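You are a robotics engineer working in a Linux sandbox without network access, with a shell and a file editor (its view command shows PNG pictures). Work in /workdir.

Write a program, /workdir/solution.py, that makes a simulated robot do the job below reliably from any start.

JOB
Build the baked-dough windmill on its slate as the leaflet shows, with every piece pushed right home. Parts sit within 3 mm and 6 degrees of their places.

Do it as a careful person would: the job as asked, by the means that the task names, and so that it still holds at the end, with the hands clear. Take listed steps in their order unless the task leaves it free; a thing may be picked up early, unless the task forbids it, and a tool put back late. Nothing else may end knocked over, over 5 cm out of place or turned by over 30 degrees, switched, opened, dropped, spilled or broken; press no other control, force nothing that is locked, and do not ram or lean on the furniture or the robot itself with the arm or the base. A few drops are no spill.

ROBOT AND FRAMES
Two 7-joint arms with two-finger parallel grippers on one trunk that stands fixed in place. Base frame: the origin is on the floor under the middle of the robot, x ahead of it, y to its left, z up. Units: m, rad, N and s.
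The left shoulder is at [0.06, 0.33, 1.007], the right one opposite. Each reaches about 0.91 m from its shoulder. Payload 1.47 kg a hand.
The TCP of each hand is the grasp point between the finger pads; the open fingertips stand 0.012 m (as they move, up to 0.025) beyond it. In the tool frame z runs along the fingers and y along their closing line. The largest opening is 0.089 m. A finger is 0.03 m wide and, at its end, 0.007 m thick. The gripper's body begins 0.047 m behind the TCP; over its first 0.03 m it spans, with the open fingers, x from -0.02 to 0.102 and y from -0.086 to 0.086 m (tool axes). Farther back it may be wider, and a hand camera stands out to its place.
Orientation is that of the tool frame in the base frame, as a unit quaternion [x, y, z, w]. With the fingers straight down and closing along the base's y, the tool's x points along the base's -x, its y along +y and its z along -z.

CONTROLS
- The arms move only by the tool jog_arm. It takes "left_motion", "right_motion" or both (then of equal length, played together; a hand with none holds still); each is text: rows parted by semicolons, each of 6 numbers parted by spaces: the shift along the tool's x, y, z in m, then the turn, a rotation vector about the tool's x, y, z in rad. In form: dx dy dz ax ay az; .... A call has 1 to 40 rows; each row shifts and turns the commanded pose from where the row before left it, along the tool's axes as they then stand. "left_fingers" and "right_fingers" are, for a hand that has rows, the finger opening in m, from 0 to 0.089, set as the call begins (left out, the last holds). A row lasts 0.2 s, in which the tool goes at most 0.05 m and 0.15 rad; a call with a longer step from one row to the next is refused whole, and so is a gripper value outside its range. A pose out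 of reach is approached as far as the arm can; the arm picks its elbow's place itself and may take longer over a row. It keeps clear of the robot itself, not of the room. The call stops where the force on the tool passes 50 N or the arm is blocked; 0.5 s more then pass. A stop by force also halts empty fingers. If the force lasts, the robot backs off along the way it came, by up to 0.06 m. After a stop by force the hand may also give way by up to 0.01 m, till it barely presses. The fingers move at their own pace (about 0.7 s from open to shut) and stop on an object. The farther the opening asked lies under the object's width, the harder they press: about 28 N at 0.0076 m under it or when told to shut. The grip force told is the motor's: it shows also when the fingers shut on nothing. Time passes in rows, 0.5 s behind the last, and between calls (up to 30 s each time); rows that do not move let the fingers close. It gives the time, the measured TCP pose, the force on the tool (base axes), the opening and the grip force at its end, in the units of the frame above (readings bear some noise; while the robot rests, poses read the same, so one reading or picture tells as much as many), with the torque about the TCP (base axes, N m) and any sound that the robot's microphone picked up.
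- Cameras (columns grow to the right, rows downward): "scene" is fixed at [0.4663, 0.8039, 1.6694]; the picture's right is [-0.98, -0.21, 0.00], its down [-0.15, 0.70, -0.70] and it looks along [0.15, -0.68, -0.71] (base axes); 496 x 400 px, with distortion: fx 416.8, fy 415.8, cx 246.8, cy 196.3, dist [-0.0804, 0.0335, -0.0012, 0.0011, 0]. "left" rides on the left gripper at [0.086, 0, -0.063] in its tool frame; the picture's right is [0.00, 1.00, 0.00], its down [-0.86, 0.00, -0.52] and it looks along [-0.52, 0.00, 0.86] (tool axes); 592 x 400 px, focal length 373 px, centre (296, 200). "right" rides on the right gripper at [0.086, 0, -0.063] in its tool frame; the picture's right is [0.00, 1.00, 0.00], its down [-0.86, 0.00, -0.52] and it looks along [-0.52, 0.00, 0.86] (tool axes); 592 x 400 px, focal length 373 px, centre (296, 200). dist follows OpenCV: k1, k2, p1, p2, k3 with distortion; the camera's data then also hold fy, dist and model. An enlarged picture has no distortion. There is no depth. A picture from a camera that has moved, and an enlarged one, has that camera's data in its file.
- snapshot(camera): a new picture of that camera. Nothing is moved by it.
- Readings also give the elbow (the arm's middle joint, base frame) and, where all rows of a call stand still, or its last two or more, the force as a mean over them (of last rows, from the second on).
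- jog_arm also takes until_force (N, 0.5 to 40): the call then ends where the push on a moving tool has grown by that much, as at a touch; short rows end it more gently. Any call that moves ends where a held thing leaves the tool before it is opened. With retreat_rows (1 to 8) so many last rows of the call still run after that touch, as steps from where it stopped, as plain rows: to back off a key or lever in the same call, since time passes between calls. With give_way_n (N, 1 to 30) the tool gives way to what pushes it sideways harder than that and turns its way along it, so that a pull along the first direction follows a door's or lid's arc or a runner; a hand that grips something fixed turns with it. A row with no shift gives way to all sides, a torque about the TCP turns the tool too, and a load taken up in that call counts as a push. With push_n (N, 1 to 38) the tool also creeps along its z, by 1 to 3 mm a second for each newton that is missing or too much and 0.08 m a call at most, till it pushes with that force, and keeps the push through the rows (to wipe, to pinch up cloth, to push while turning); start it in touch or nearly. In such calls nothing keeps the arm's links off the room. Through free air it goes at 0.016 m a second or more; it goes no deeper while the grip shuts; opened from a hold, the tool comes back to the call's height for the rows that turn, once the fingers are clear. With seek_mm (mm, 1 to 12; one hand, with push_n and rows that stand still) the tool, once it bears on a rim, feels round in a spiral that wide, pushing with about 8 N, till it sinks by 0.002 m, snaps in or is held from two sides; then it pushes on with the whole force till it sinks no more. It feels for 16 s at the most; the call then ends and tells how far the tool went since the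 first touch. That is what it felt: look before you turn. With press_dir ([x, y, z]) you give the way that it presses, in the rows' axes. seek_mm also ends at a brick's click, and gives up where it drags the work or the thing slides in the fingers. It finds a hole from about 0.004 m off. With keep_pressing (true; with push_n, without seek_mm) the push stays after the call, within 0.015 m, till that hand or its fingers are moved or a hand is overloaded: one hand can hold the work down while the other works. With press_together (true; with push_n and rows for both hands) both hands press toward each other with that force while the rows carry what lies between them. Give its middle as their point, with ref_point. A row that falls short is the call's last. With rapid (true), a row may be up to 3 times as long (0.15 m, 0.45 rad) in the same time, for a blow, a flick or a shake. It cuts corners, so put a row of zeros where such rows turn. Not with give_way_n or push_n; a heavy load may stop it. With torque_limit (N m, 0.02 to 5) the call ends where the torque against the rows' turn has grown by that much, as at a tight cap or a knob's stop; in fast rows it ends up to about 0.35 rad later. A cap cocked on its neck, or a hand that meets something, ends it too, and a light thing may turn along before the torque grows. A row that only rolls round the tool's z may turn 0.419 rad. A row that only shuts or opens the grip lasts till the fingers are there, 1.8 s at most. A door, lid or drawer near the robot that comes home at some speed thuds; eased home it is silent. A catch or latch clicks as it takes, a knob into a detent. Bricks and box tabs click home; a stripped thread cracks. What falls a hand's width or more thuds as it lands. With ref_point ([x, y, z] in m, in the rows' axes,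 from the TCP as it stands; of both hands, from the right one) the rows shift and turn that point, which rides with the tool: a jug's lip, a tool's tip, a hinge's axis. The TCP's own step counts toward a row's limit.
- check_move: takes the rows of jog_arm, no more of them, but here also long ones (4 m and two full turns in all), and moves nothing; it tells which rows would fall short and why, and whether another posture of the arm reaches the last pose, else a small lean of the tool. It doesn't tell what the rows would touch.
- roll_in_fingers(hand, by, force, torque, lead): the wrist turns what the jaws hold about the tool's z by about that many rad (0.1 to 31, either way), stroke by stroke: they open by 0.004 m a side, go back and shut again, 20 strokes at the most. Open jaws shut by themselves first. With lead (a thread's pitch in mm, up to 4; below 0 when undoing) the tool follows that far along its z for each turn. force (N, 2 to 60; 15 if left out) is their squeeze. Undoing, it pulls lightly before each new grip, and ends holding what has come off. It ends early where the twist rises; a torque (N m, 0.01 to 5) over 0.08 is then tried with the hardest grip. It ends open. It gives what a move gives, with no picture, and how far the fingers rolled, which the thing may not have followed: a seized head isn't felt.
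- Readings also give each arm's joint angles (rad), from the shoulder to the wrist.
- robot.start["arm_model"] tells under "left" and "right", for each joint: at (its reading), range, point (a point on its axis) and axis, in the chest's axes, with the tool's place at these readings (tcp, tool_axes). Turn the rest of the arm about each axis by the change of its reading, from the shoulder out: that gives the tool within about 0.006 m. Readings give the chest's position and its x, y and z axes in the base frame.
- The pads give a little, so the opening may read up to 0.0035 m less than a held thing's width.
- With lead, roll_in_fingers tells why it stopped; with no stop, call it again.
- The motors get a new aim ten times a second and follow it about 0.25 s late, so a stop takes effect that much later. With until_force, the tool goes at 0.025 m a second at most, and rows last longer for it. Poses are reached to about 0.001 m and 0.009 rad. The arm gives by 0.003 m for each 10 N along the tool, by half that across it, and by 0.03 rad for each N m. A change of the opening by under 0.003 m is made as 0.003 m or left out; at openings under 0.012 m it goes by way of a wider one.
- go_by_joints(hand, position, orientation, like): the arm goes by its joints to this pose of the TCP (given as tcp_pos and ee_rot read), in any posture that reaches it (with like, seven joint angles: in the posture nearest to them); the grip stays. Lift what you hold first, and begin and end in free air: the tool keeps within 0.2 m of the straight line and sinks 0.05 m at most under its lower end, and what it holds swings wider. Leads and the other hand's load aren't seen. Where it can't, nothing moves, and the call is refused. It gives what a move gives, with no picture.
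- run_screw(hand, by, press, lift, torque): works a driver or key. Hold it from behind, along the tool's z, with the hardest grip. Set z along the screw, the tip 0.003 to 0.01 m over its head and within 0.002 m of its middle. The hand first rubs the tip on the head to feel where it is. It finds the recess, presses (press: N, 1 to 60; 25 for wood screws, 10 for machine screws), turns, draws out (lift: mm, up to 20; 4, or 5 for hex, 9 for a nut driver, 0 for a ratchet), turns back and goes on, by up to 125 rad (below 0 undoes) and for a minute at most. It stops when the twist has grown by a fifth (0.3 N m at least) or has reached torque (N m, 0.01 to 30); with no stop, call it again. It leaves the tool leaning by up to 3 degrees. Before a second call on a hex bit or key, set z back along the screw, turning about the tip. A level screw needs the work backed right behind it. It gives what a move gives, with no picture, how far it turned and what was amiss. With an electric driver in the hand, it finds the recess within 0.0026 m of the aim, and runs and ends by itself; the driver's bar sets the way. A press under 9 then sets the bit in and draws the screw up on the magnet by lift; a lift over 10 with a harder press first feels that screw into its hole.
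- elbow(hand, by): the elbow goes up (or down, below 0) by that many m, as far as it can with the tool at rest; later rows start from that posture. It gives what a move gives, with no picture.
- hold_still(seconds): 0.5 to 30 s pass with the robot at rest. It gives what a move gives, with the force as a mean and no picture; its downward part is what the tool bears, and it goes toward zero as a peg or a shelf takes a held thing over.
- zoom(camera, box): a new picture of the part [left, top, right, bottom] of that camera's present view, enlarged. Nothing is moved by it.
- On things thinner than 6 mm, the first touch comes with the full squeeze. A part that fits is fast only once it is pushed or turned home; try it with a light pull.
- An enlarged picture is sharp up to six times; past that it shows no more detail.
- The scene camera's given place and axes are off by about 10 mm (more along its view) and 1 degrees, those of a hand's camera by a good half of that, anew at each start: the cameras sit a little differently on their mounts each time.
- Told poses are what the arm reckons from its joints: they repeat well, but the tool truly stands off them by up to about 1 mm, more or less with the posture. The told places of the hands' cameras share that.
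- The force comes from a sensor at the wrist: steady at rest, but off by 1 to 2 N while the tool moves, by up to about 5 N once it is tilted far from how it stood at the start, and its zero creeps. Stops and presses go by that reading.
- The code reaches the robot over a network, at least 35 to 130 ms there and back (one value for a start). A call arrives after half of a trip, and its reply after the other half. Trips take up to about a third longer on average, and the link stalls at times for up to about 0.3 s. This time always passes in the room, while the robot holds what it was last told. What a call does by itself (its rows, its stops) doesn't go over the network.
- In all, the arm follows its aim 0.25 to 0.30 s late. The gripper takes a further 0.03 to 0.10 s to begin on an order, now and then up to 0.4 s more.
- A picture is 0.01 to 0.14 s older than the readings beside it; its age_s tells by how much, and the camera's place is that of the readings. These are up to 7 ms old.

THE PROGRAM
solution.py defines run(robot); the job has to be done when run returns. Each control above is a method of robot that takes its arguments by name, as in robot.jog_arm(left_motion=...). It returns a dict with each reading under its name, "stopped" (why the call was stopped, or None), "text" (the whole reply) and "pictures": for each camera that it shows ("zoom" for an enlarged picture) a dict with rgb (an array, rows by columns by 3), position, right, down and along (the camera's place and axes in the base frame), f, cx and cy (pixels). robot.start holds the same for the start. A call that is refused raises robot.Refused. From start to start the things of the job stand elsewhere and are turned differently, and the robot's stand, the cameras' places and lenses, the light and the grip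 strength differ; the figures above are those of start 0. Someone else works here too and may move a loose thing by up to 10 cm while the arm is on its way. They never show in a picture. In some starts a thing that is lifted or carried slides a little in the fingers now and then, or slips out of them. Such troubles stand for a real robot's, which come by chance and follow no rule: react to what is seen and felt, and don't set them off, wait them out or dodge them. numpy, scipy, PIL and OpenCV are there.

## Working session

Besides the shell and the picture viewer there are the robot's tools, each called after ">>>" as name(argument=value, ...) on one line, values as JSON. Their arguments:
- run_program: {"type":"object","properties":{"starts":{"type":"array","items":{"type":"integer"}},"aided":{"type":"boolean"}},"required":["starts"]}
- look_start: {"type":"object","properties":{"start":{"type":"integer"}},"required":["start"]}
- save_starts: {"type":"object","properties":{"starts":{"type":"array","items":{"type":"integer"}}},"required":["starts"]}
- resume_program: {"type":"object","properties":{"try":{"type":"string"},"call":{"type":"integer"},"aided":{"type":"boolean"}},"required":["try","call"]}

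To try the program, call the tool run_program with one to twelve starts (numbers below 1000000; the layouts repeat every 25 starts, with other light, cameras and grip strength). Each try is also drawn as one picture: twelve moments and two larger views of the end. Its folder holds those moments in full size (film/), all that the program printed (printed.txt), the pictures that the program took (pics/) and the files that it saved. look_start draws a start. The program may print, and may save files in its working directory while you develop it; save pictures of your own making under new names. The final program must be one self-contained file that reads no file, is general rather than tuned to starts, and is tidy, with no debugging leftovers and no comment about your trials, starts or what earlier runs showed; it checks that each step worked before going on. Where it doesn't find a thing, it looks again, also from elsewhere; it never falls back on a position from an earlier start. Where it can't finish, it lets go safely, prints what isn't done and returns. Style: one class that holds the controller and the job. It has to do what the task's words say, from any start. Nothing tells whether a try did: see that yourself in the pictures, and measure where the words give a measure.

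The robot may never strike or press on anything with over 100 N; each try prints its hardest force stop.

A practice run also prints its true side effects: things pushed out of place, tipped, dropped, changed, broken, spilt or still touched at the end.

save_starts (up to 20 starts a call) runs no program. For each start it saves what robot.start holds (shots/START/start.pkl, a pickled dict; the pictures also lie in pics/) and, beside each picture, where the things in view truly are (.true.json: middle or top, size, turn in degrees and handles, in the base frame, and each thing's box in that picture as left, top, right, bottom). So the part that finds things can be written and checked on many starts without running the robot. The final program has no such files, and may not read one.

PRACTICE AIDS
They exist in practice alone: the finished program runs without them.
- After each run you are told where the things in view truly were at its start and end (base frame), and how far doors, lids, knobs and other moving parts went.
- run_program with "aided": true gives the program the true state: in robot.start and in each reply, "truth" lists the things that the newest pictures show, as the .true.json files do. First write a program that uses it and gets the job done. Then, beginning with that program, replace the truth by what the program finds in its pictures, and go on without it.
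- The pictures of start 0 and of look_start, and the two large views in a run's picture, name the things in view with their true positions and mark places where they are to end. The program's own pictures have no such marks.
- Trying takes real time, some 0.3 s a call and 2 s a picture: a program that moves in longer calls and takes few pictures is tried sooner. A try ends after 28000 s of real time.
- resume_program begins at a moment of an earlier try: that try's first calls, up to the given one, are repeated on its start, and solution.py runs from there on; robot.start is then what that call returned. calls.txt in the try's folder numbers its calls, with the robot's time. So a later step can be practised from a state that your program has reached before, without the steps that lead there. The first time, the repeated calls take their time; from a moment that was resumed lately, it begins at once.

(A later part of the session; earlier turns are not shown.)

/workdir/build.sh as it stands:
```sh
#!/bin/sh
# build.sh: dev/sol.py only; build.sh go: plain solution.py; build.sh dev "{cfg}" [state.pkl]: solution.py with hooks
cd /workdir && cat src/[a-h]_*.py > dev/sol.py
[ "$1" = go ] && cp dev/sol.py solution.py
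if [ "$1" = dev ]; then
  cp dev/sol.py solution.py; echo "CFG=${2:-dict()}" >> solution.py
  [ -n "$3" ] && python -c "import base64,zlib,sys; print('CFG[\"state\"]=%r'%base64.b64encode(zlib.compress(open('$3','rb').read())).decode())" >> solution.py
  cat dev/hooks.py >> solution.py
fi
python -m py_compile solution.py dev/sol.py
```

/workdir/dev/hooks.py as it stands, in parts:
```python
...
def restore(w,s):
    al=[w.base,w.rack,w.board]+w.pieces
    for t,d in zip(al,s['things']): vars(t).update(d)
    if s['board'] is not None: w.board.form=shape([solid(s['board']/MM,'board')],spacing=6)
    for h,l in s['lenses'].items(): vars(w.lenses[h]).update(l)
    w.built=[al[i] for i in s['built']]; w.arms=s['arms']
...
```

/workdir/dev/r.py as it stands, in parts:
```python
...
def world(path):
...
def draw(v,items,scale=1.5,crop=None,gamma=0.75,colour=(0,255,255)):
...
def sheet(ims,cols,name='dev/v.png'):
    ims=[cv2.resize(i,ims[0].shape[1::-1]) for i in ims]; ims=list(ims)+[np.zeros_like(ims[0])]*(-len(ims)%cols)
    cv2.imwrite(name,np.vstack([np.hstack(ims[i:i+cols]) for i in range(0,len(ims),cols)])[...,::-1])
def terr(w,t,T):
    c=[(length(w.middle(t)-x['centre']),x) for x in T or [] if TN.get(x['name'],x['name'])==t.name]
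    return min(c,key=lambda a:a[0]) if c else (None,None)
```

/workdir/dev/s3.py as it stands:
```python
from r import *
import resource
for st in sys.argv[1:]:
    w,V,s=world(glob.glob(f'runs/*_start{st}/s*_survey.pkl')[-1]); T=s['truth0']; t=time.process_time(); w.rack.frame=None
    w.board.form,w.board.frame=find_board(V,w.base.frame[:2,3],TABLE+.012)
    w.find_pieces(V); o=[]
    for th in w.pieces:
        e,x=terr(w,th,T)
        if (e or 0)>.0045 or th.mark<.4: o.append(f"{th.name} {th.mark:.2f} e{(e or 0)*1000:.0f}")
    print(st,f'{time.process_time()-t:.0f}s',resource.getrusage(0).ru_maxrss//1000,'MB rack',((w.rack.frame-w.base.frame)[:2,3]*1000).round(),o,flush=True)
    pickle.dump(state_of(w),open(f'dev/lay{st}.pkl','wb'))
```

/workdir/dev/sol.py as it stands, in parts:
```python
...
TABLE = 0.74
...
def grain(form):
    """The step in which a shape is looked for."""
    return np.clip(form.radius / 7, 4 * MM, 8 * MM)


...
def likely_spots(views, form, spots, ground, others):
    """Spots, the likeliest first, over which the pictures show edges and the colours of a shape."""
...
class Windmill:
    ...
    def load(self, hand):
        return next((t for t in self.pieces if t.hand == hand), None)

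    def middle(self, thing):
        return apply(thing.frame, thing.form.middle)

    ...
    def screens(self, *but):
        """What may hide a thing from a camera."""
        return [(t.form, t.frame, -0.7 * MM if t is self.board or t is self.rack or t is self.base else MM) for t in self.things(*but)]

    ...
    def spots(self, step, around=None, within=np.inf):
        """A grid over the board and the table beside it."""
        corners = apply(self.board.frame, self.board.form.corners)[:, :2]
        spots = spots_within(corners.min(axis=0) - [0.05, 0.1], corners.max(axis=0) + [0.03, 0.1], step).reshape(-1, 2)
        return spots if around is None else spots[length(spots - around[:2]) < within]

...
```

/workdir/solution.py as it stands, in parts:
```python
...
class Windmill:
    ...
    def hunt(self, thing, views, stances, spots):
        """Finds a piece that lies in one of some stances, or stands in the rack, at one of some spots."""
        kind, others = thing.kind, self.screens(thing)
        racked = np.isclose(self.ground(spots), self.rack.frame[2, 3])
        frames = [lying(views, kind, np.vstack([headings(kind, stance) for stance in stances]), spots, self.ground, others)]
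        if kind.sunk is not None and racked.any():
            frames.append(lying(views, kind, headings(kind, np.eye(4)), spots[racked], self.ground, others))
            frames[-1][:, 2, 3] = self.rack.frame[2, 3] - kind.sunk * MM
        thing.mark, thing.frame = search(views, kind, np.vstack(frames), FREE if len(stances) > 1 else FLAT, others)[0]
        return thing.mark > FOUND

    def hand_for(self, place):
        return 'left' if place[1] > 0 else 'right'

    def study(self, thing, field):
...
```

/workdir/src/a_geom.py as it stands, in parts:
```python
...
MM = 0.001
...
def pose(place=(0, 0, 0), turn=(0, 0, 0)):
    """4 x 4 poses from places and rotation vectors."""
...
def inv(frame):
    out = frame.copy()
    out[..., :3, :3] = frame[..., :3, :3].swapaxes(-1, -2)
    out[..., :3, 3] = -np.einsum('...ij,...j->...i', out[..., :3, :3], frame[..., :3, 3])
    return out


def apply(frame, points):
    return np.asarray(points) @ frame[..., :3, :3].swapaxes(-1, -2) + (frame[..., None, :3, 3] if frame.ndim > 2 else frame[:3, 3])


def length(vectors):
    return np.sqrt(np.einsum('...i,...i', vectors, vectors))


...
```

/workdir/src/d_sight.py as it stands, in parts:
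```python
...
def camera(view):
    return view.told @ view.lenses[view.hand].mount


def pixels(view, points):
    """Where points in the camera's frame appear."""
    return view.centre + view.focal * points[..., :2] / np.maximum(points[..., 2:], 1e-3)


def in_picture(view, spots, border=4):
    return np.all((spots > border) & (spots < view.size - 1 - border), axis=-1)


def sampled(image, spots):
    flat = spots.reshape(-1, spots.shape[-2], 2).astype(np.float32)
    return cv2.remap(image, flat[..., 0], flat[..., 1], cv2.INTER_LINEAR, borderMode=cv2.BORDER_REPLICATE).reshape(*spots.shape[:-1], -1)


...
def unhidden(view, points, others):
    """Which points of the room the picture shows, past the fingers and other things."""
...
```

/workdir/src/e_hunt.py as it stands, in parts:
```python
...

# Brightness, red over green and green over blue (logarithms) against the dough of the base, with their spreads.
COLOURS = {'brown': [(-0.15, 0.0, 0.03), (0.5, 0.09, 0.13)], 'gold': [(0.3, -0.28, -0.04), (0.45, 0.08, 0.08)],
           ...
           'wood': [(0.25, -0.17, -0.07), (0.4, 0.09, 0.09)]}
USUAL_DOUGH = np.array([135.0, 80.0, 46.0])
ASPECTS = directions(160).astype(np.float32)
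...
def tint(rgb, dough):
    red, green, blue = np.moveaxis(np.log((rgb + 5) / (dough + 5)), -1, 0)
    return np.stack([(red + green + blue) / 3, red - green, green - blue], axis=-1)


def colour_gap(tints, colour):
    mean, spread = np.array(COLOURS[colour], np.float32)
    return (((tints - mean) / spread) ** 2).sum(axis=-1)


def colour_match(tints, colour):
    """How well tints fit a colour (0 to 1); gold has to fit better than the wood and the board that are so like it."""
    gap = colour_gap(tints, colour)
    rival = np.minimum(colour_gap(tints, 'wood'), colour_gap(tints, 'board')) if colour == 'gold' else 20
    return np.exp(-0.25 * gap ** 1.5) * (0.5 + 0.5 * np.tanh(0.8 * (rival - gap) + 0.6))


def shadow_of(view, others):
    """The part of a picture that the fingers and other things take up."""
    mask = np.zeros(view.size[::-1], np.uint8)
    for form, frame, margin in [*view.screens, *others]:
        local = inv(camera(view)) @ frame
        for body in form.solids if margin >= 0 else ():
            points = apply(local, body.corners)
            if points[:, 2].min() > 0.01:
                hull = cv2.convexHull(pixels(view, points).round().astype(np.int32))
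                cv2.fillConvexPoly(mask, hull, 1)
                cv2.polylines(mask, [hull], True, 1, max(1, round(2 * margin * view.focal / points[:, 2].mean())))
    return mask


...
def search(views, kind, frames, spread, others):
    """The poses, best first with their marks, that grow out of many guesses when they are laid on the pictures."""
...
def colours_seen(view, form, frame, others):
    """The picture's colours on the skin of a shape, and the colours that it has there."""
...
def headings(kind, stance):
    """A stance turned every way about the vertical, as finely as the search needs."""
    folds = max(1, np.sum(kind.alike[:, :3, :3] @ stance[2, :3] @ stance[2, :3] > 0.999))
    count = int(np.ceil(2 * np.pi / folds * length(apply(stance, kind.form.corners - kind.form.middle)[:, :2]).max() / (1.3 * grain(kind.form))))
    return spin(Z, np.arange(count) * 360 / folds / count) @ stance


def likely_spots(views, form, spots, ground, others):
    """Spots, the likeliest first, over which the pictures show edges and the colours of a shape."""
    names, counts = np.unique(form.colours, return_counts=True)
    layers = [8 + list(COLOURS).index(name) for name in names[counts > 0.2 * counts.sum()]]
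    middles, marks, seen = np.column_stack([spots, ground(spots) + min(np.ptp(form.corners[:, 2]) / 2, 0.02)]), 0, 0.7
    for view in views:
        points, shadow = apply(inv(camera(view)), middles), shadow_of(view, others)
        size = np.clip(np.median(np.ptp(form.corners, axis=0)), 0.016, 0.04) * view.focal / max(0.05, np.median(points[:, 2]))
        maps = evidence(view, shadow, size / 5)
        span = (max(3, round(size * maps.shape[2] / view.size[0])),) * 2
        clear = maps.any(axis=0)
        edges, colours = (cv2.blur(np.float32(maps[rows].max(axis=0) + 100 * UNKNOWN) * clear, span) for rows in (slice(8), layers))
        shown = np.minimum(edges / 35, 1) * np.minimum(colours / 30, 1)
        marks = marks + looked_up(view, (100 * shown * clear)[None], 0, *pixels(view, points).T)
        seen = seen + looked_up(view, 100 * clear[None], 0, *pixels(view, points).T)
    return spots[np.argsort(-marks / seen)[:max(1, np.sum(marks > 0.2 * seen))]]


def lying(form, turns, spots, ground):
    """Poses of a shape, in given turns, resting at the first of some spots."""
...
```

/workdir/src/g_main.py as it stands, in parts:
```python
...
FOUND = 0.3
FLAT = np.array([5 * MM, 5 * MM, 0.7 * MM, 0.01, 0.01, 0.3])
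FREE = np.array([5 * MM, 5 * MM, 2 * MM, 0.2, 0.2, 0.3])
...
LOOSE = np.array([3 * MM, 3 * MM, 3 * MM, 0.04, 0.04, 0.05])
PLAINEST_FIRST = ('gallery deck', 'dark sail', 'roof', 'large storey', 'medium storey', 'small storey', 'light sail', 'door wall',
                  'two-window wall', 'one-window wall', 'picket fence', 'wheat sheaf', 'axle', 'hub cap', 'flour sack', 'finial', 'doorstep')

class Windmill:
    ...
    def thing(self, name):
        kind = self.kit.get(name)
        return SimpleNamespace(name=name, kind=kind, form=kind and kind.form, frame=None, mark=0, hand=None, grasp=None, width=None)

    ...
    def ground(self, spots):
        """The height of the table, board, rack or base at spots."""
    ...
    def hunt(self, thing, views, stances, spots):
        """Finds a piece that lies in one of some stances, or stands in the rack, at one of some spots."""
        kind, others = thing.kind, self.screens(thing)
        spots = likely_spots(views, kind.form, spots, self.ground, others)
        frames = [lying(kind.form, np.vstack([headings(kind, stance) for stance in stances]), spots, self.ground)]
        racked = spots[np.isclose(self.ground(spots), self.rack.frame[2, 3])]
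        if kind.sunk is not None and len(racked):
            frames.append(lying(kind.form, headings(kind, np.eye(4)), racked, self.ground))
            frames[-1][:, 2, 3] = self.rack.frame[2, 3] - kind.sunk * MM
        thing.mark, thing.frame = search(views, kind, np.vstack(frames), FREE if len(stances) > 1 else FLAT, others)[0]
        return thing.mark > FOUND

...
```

View /workdir/dev/v.png

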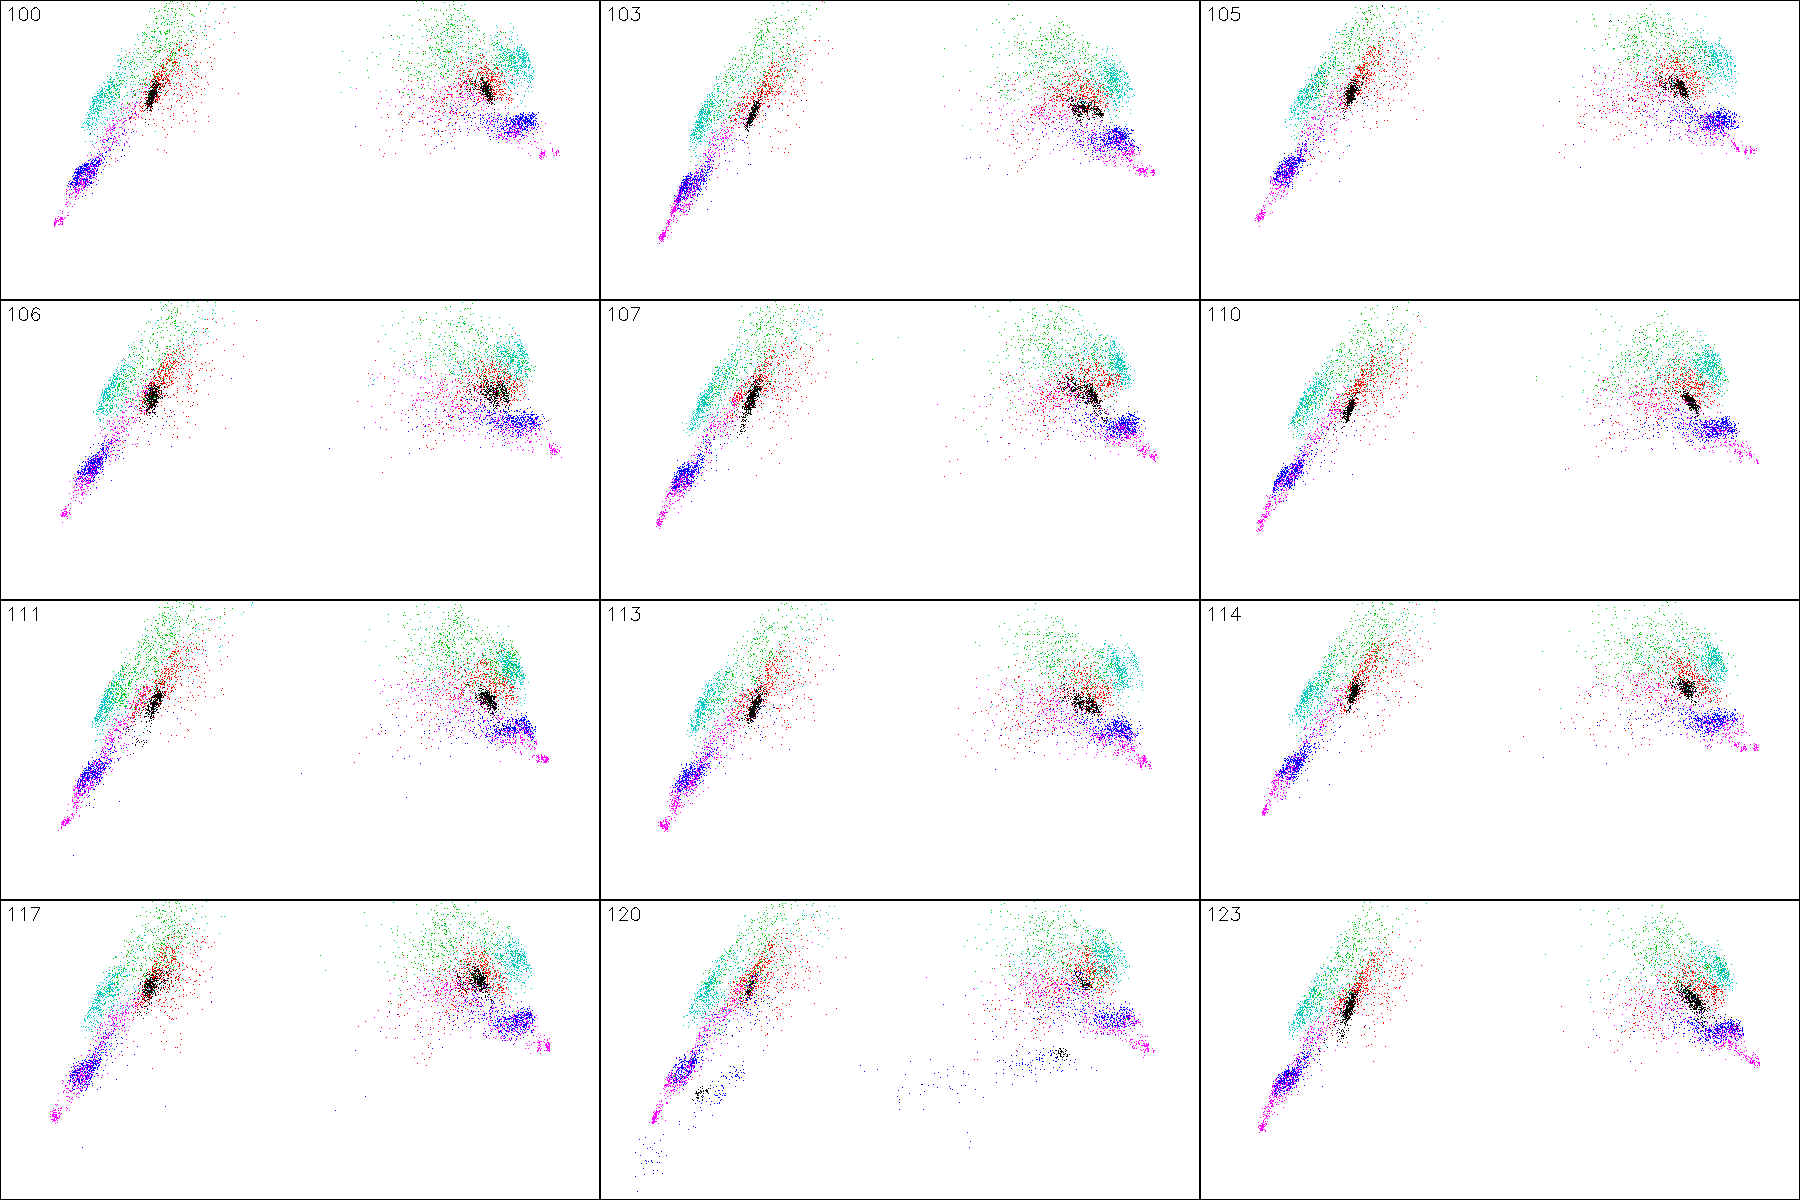

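```bash
cd /workdir && sed -i 's|return np.stack(\[(red + green + blue) / 3, red - green, green - blue\], axis=-1)|return np.stack([(red + green + blue) / 3, red - green, green - blue - 1.3 * (red - green)], axis=-1)|' src/e_hunt.py && ./build.sh && cat > dev/s4.py <<'E'
from r import *
D={}
for st in (100,103,105,106,107,110,111,113,114,117,123):
    w,V,s=world(glob.glob(f'runs/*_start{st}/s*_survey.pkl')[-1]); T=s['truth0']
    l=pickle.load(open(f'dev/lay{st}.pkl','rb')); restore(w,l)
    for v in V:
        for th in [w.rack,w.board,w.base]+[t for t in w.pieces if t.mark>.25]:
            rgb,c=colours_seen(v,th.form,th.frame,w.screens(th))
            for k in set(c): D.setdefault((k,th.name),[]).append(tint(rgb[c==k],w.lenses[v.hand].dough))
        c=apply(w.board.frame,w.board.form.corners)
        for nm,pts in (('table',np.column_stack([np.random.uniform(c[:,0].min(),c[:,0].max(),200),c[:,1].max()+np.random.uniform(.02,.08,200),np.full(200,.74)])),('floor',np.column_stack([c[:,0].min()-np.random.uniform(.07,.15,200),np.random.uniform(-.4,.4,200),np.full(200,.74)]))):
            pts=pts[unhidden(v,pts,v.screens+w.screens())]
            if len(pts): D.setdefault(('z',nm),[]).append(tint(sampled(v.image,pixels(v,apply(inv(camera(v)),pts))),w.lenses[v.hand].dough))
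for k in sorted(D):
    t=np.vstack(D[k]); q=np.percentile(t,[10,50,90],axis=0); print(f'{k[0]:6s}{k[1]:17s}',*[f'{a:5.2f} {b:5.2f} {c:5.2f} |' for a,b,c in q.T])
E
python dev/s4.py
```

```text
board board              0.22  0.54  0.67 | -0.38 -0.35 -0.32 |  0.18  0.21  0.24 |
brown axle              -0.57  0.06  0.31 | -0.20 -0.09  0.03 |  0.04  0.19  0.27 |
brown base              -0.29  0.01  0.15 | -0.06  0.00  0.06 | -0.08  0.02  0.09 |
brown door wall         -0.50 -0.09  0.31 | -0.13 -0.04  0.08 | -0.02  0.17  0.29 |
brown hub cap           -0.56 -0.01  0.21 | -0.23 -0.01  0.06 | -0.05  0.05  0.13 |
brown large storey      -0.72 -0.32 -0.03 | -0.05  0.03  0.09 | -0.19 -0.07  0.05 |
brown medium storey     -0.67 -0.17  0.14 | -0.11 -0.03  0.04 | -0.08  0.13  0.26 |
brown one-window wall   -0.74 -0.43  0.19 | -0.10  0.06  0.12 | -0.20 -0.03  0.23 |
brown roof              -0.51 -0.12  0.25 | -0.15 -0.03  0.05 | -0.04  0.14  0.27 |
brown small storey      -0.82 -0.38 -0.01 | -0.07  0.02  0.09 | -0.20 -0.07  0.07 |
brown two-window wall   -0.61 -0.26  0.31 | -0.13  0.01  0.09 | -0.04  0.12  0.27 |
brown wheat sheaf       -0.86 -0.61 -0.30 | -0.14  0.01  0.09 | -0.15 -0.05  0.12 |
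dark  dark sail         -0.72 -0.32 -0.09 | -0.23 -0.08  0.00 | -0.16 -0.10  0.09 |
dark  door wall         -0.90 -0.54 -0.40 | -0.07  0.04  0.08 | -0.10 -0.01  0.06 |
dark  flour sack        -0.42  0.02  0.55 | -0.39 -0.31 -0.23 |  0.14  0.19  0.22 |
dark  one-window wall   -0.94 -0.66 -0.27 | -0.16 -0.05  0.06 | -0.14  0.01  0.16 |
dark  roof              -0.92 -0.53 -0.26 | -0.21 -0.05  0.03 | -0.22 -0.14  0.03 |
dark  two-window wall   -0.98 -0.69 -0.20 | -0.21 -0.06  0.04 | -0.07  0.11  0.23 |
dark  wheat sheaf       -1.02 -0.79 -0.24 | -0.18 -0.03  0.03 | -0.19 -0.10  0.13 |
flour flour sack        -0.11  0.45  0.78 | -0.42 -0.36 -0.26 |  0.17  0.21  0.25 |
gold  doorstep          -0.29  0.28  0.57 | -0.32 -0.27 -0.18 |  0.16  0.29  0.34 |
gold  finial            -0.16  0.31  0.57 | -0.32 -0.26 -0.17 |  0.18  0.30  0.35 |
gold  gallery deck       0.08  0.50  0.62 | -0.34 -0.31 -0.20 |  0.22  0.31  0.35 |
gold  light sail        -0.05  0.45  0.60 | -0.34 -0.31 -0.25 |  0.25  0.30  0.33 |
gold  picket fence      -0.27  0.07  0.47 | -0.29 -0.21 -0.14 |  0.21  0.29  0.35 |
gold  wheat sheaf       -0.48  0.09  0.52 | -0.32 -0.23 -0.11 |  0.15  0.28  0.34 |
slate base              -1.00 -0.61 -0.04 | -0.44 -0.38 -0.19 | -0.02  0.11  0.19 |
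wood  rack              -0.16  0.26  0.47 | -0.24 -0.19 -0.13 |  0.11  0.20  0.24 |
z     floor             -1.03 -0.18  0.07 | -0.44 -0.30 -0.25 |  0.02  0.07  0.13 |
z     table              0.20  0.31  0.40 | -0.23 -0.22 -0.20 |  0.16  0.19  0.22 |
```

```bash
cd /workdir && python - <<'E'
p='src/e_hunt.py'; s=open(p).read()
a=s.index('# Brightness, red over'); b=s.index('USUAL_DOUGH')
s=s[:a]+'''# Brightness, redness and yellowness (logarithms) against the dough of the base, with their spreads.
COLOURS = {'brown': [(-0.2, -0.01, 0.05), (0.5, 0.09, 0.17)], 'gold': [(0.25, -0.26, 0.31), (0.55, 0.11, 0.055)],
           'dark': [(-0.55, -0.05, -0.08), (0.4, 0.12, 0.15)], 'flour': [(0.45, -0.36, 0.21), (0.5, 0.08, 0.055)],
           'slate': [(-0.6, -0.38, 0.1), (0.45, 0.12, 0.11)], 'board': [(0.5, -0.35, 0.21), (0.35, 0.05, 0.05)],
           'wood': [(0.25, -0.19, 0.2), (0.4, 0.07, 0.06)]}
'''+s[b:]
a=s.index('def colour_gap'); b=s.index('def shadow_of')
s=s[:a]+'''def colour_match(tints, colour):
    mean, spread = np.array(COLOURS[colour], np.float32)
    return np.exp(-0.25 * length((tints - mean) / spread) ** 3)


'''+s[b:]
open(p,'w').write(s)
E
./build.sh; cat > dev/both.sh <<'E'
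#!/bin/bash
# both.sh script a b c ... : runs on two cores
export OPENBLAS_NUM_THREADS=1; s=$1; shift; n=$(( ($# + 1) / 2 ))
python $s "${@:1:$n}" > /tmp/a.txt 2>&1 & python $s "${@:$((n+1))}" > /tmp/b.txt 2>&1; wait; cat /tmp/a.txt /tmp/b.txt
E
chmod +x dev/both.sh; dev/both.sh dev/s3.py 100 103 105 106 107 110 111 113 114 117 120 123
```

```text
100 11s 284 MB rack [-110.  289.] ['two-window wall 0.45 e52', 'door wall 0.59 e53']
103 9s 298 MB rack [-107.  290.] ['two-window wall 0.43 e51', 'door wall 0.59 e53', 'one-window wall 0.34 e1']
105 10s 309 MB rack [-108.  290.] ['two-window wall 0.48 e52', 'door wall 0.56 e52', 'finial 0.35 e0']
106 10s 309 MB rack [-110.  287.] ['two-window wall 0.48 e52', 'door wall 0.64 e51', 'doorstep 0.60 e6', 'axle 0.32 e0']
107 10s 309 MB rack [-132.  254.] []
110 9s 309 MB rack [-112.  289.] ['two-window wall 0.47 e53', 'door wall 0.59 e51', 'one-window wall 0.40 e1', 'finial 0.36 e0']
111 11s 289 MB rack [-111.  292.] ['axle 0.40 e0']
113 10s 302 MB rack [-108.  289.] ['two-window wall 0.46 e52', 'door wall 0.57 e52', 'finial 0.29 e0']
114 10s 302 MB rack [-110.  288.] ['two-window wall 0.41 e52', 'door wall 0.61 e52', 'finial 0.37 e0']
117 9s 302 MB rack [-123.  284.] ['flour sack 0.39 e1', 'doorstep 0.00 e231', 'finial 0.37 e0', 'axle 0.36 e0']
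120 10s 303 MB rack [-110.  288.] ['two-window wall 0.50 e52', 'door wall 0.56 e52', 'doorstep 0.07 e318']
123 10s 303 MB rack [-136.  260.] []
```

```bash
cd /workdir && cat > dev/s5.py <<'E'
from r import *
ims=[]
for st,n in [a.split(':') for a in sys.argv[1:]]:
    w,V,s=world(glob.glob(f'runs/*_start{st}/s*_survey.pkl')[-1]); T=s['truth0']; restore(w,pickle.load(open(f'dev/lay{st}.pkl','rb')))
    th=[t for t in w.pieces if t.name.startswith(n)][0]; e,x=terr(w,th,T); c=np.array(x['centre']) if x else w.middle(th)
    sp=likely_spots(V,th.form,w.spots(grain(th.form)),w.ground,w.screens(th)); d=length(sp-c[:2]); print(st,th.name,th.mark,c,len(sp),'first near',np.flatnonzero(d<.006)[:3],sp[:3], [ (t.name,round(t.mark,2)) for t in w.pieces if length(w.middle(t)-c)<.04])
    row=[]
    for v in V:
        uv=pixels(v,apply(inv(camera(v)),c[None]))
        if in_picture(v,uv,5)[0] and len(row)<6: row.append(cv2.getRectSubPix(draw(v,[(th.form,th.frame,[])],3),(260,260),tuple(map(float,uv[0]*3))))
    ims+=row+[row[0]*0]*(6-len(row))
sheet(ims,6)
E
python dev/s5.py 117:doors 120:doors 113:fin 106:axle
```

```text
117 doorstep 8.878463892106388e-06 [0.45 0.25 0.75] 12935 first near [1943 1944] [[0.49 0.08]
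 [0.49 0.07]
 [0.5  0.11]] [('finial', np.float64(0.37))]
120 doorstep 0.06957063986162366 [0.36 0.23 0.76] 15380 first near [544 622 659] [[0.59 0.34]
 [0.59 0.34]
 [0.4  0.33]] []
113 finial 0.2947824033634491 [0.63 0.23 0.78] 1674 first near [2 3 4] [[0.62 0.23]
 [0.62 0.24]
 [0.63 0.23]] [('finial', np.float64(0.29))]
106 axle 0.31572740179281994 [ 0.48 -0.04  0.76] 1698 first near [262 549] [[0.58 0.1 ]
 [0.58 0.11]
 [0.58 0.1 ]] [('axle', np.float64(0.32))]
```

View /workdir/dev/v.png

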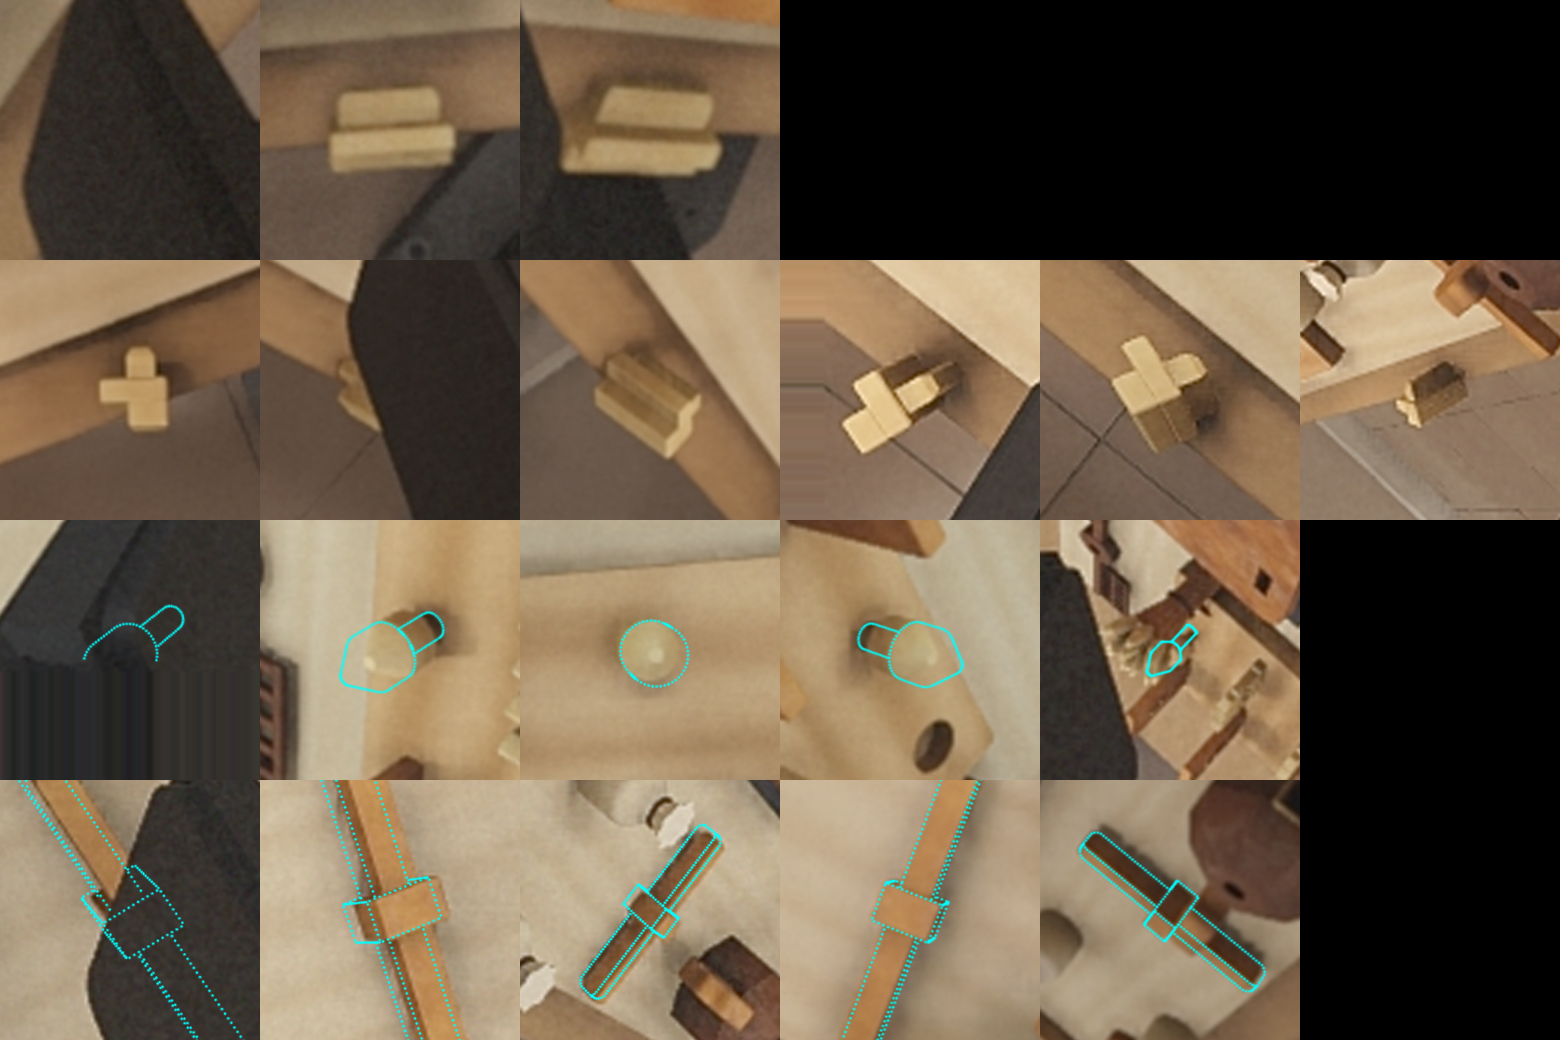

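```bash
cd /workdir && python - <<'E'
p='src/e_hunt.py'; s=open(p).read()
s=s.replace("'brown': [(-0.2, -0.01, 0.05), (0.5, 0.09, 0.17)]","'brown': [(-0.2, -0.03, 0.07), (0.55, 0.1, 0.19)]")
s=s.replace("shown = np.minimum(edges / 35, 1) * np.minimum(colours / 30, 1)","shown = np.minimum(edges / 50, 1) * np.minimum(colours / 70, 1) ** 2")
s=s.replace("np.sum(marks > 0.2 * seen)","np.sum(marks > 0.08 * seen)")
open(p,'w').write(s)
p='src/g_main.py'; s=open(p).read()
a=s.index("        frames = [lying(kind.form, np.vstack([headings"); b=s.index("        return thing.mark > FOUND")
s=s[:a]+"""        racked = np.isclose(self.ground(spots), self.rack.frame[2, 3])
        turns, fits = np.vstack([headings(kind, stance) for stance in stances]), []
        loose = spots if thing.frame is not None else spots[~racked]
        if len(loose):
            fits += search(views, kind, lying(kind.form, turns, loose, self.ground), FREE if len(stances) > 1 else FLAT, others)
        if kind.sunk is not None and racked.any():
            frames = lying(kind.form, headings(kind, np.eye(4)), spots[racked], self.ground)
            frames[:, 2, 3] = self.rack.frame[2, 3] - kind.sunk * MM
            fits += search(views, kind, frames, FLAT, others)
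        thing.mark, thing.frame = max(fits, key=lambda fit: fit[0], default=(0, pose([*spots[0], TABLE])))
"""+s[b:]
s=s.replace("""'light sail', 'door wall',
                  'two-window wall', 'one-window wall', 'picket fence', 'wheat sheaf', 'axle', 'hub cap', 'flour sack', 'finial', 'doorstep')""","""'light sail', 'two-window wall',
                  'door wall', 'one-window wall', 'picket fence', 'wheat sheaf', 'axle', 'hub cap', 'flour sack', 'doorstep', 'finial')""")
open(p,'w').write(s)
E
./build.sh; dev/both.sh dev/s3.py 100 103 105 106 107 110 111 113 114 117 120 123
```

```text
100 9s 283 MB rack [-110.  289.] []
103 7s 299 MB rack [-107.  290.] ['one-window wall 0.39 e1']
105 8s 299 MB rack [-108.  290.] []
106 8s 299 MB rack [-111.  288.] ['finial 0.25 e0']
107 8s 300 MB rack [-132.  254.] []
110 7s 300 MB rack [-112.  290.] []
111 9s 283 MB rack [-111.  292.] []
113 8s 295 MB rack [-108.  289.] []
114 8s 299 MB rack [-110.  287.] []
117 8s 310 MB rack [-124.  284.] ['flour sack 0.40 e1', 'finial 0.38 e0']
120 9s 310 MB rack [-110.  288.] []
123 8s 310 MB rack [-136.  261.] []
```

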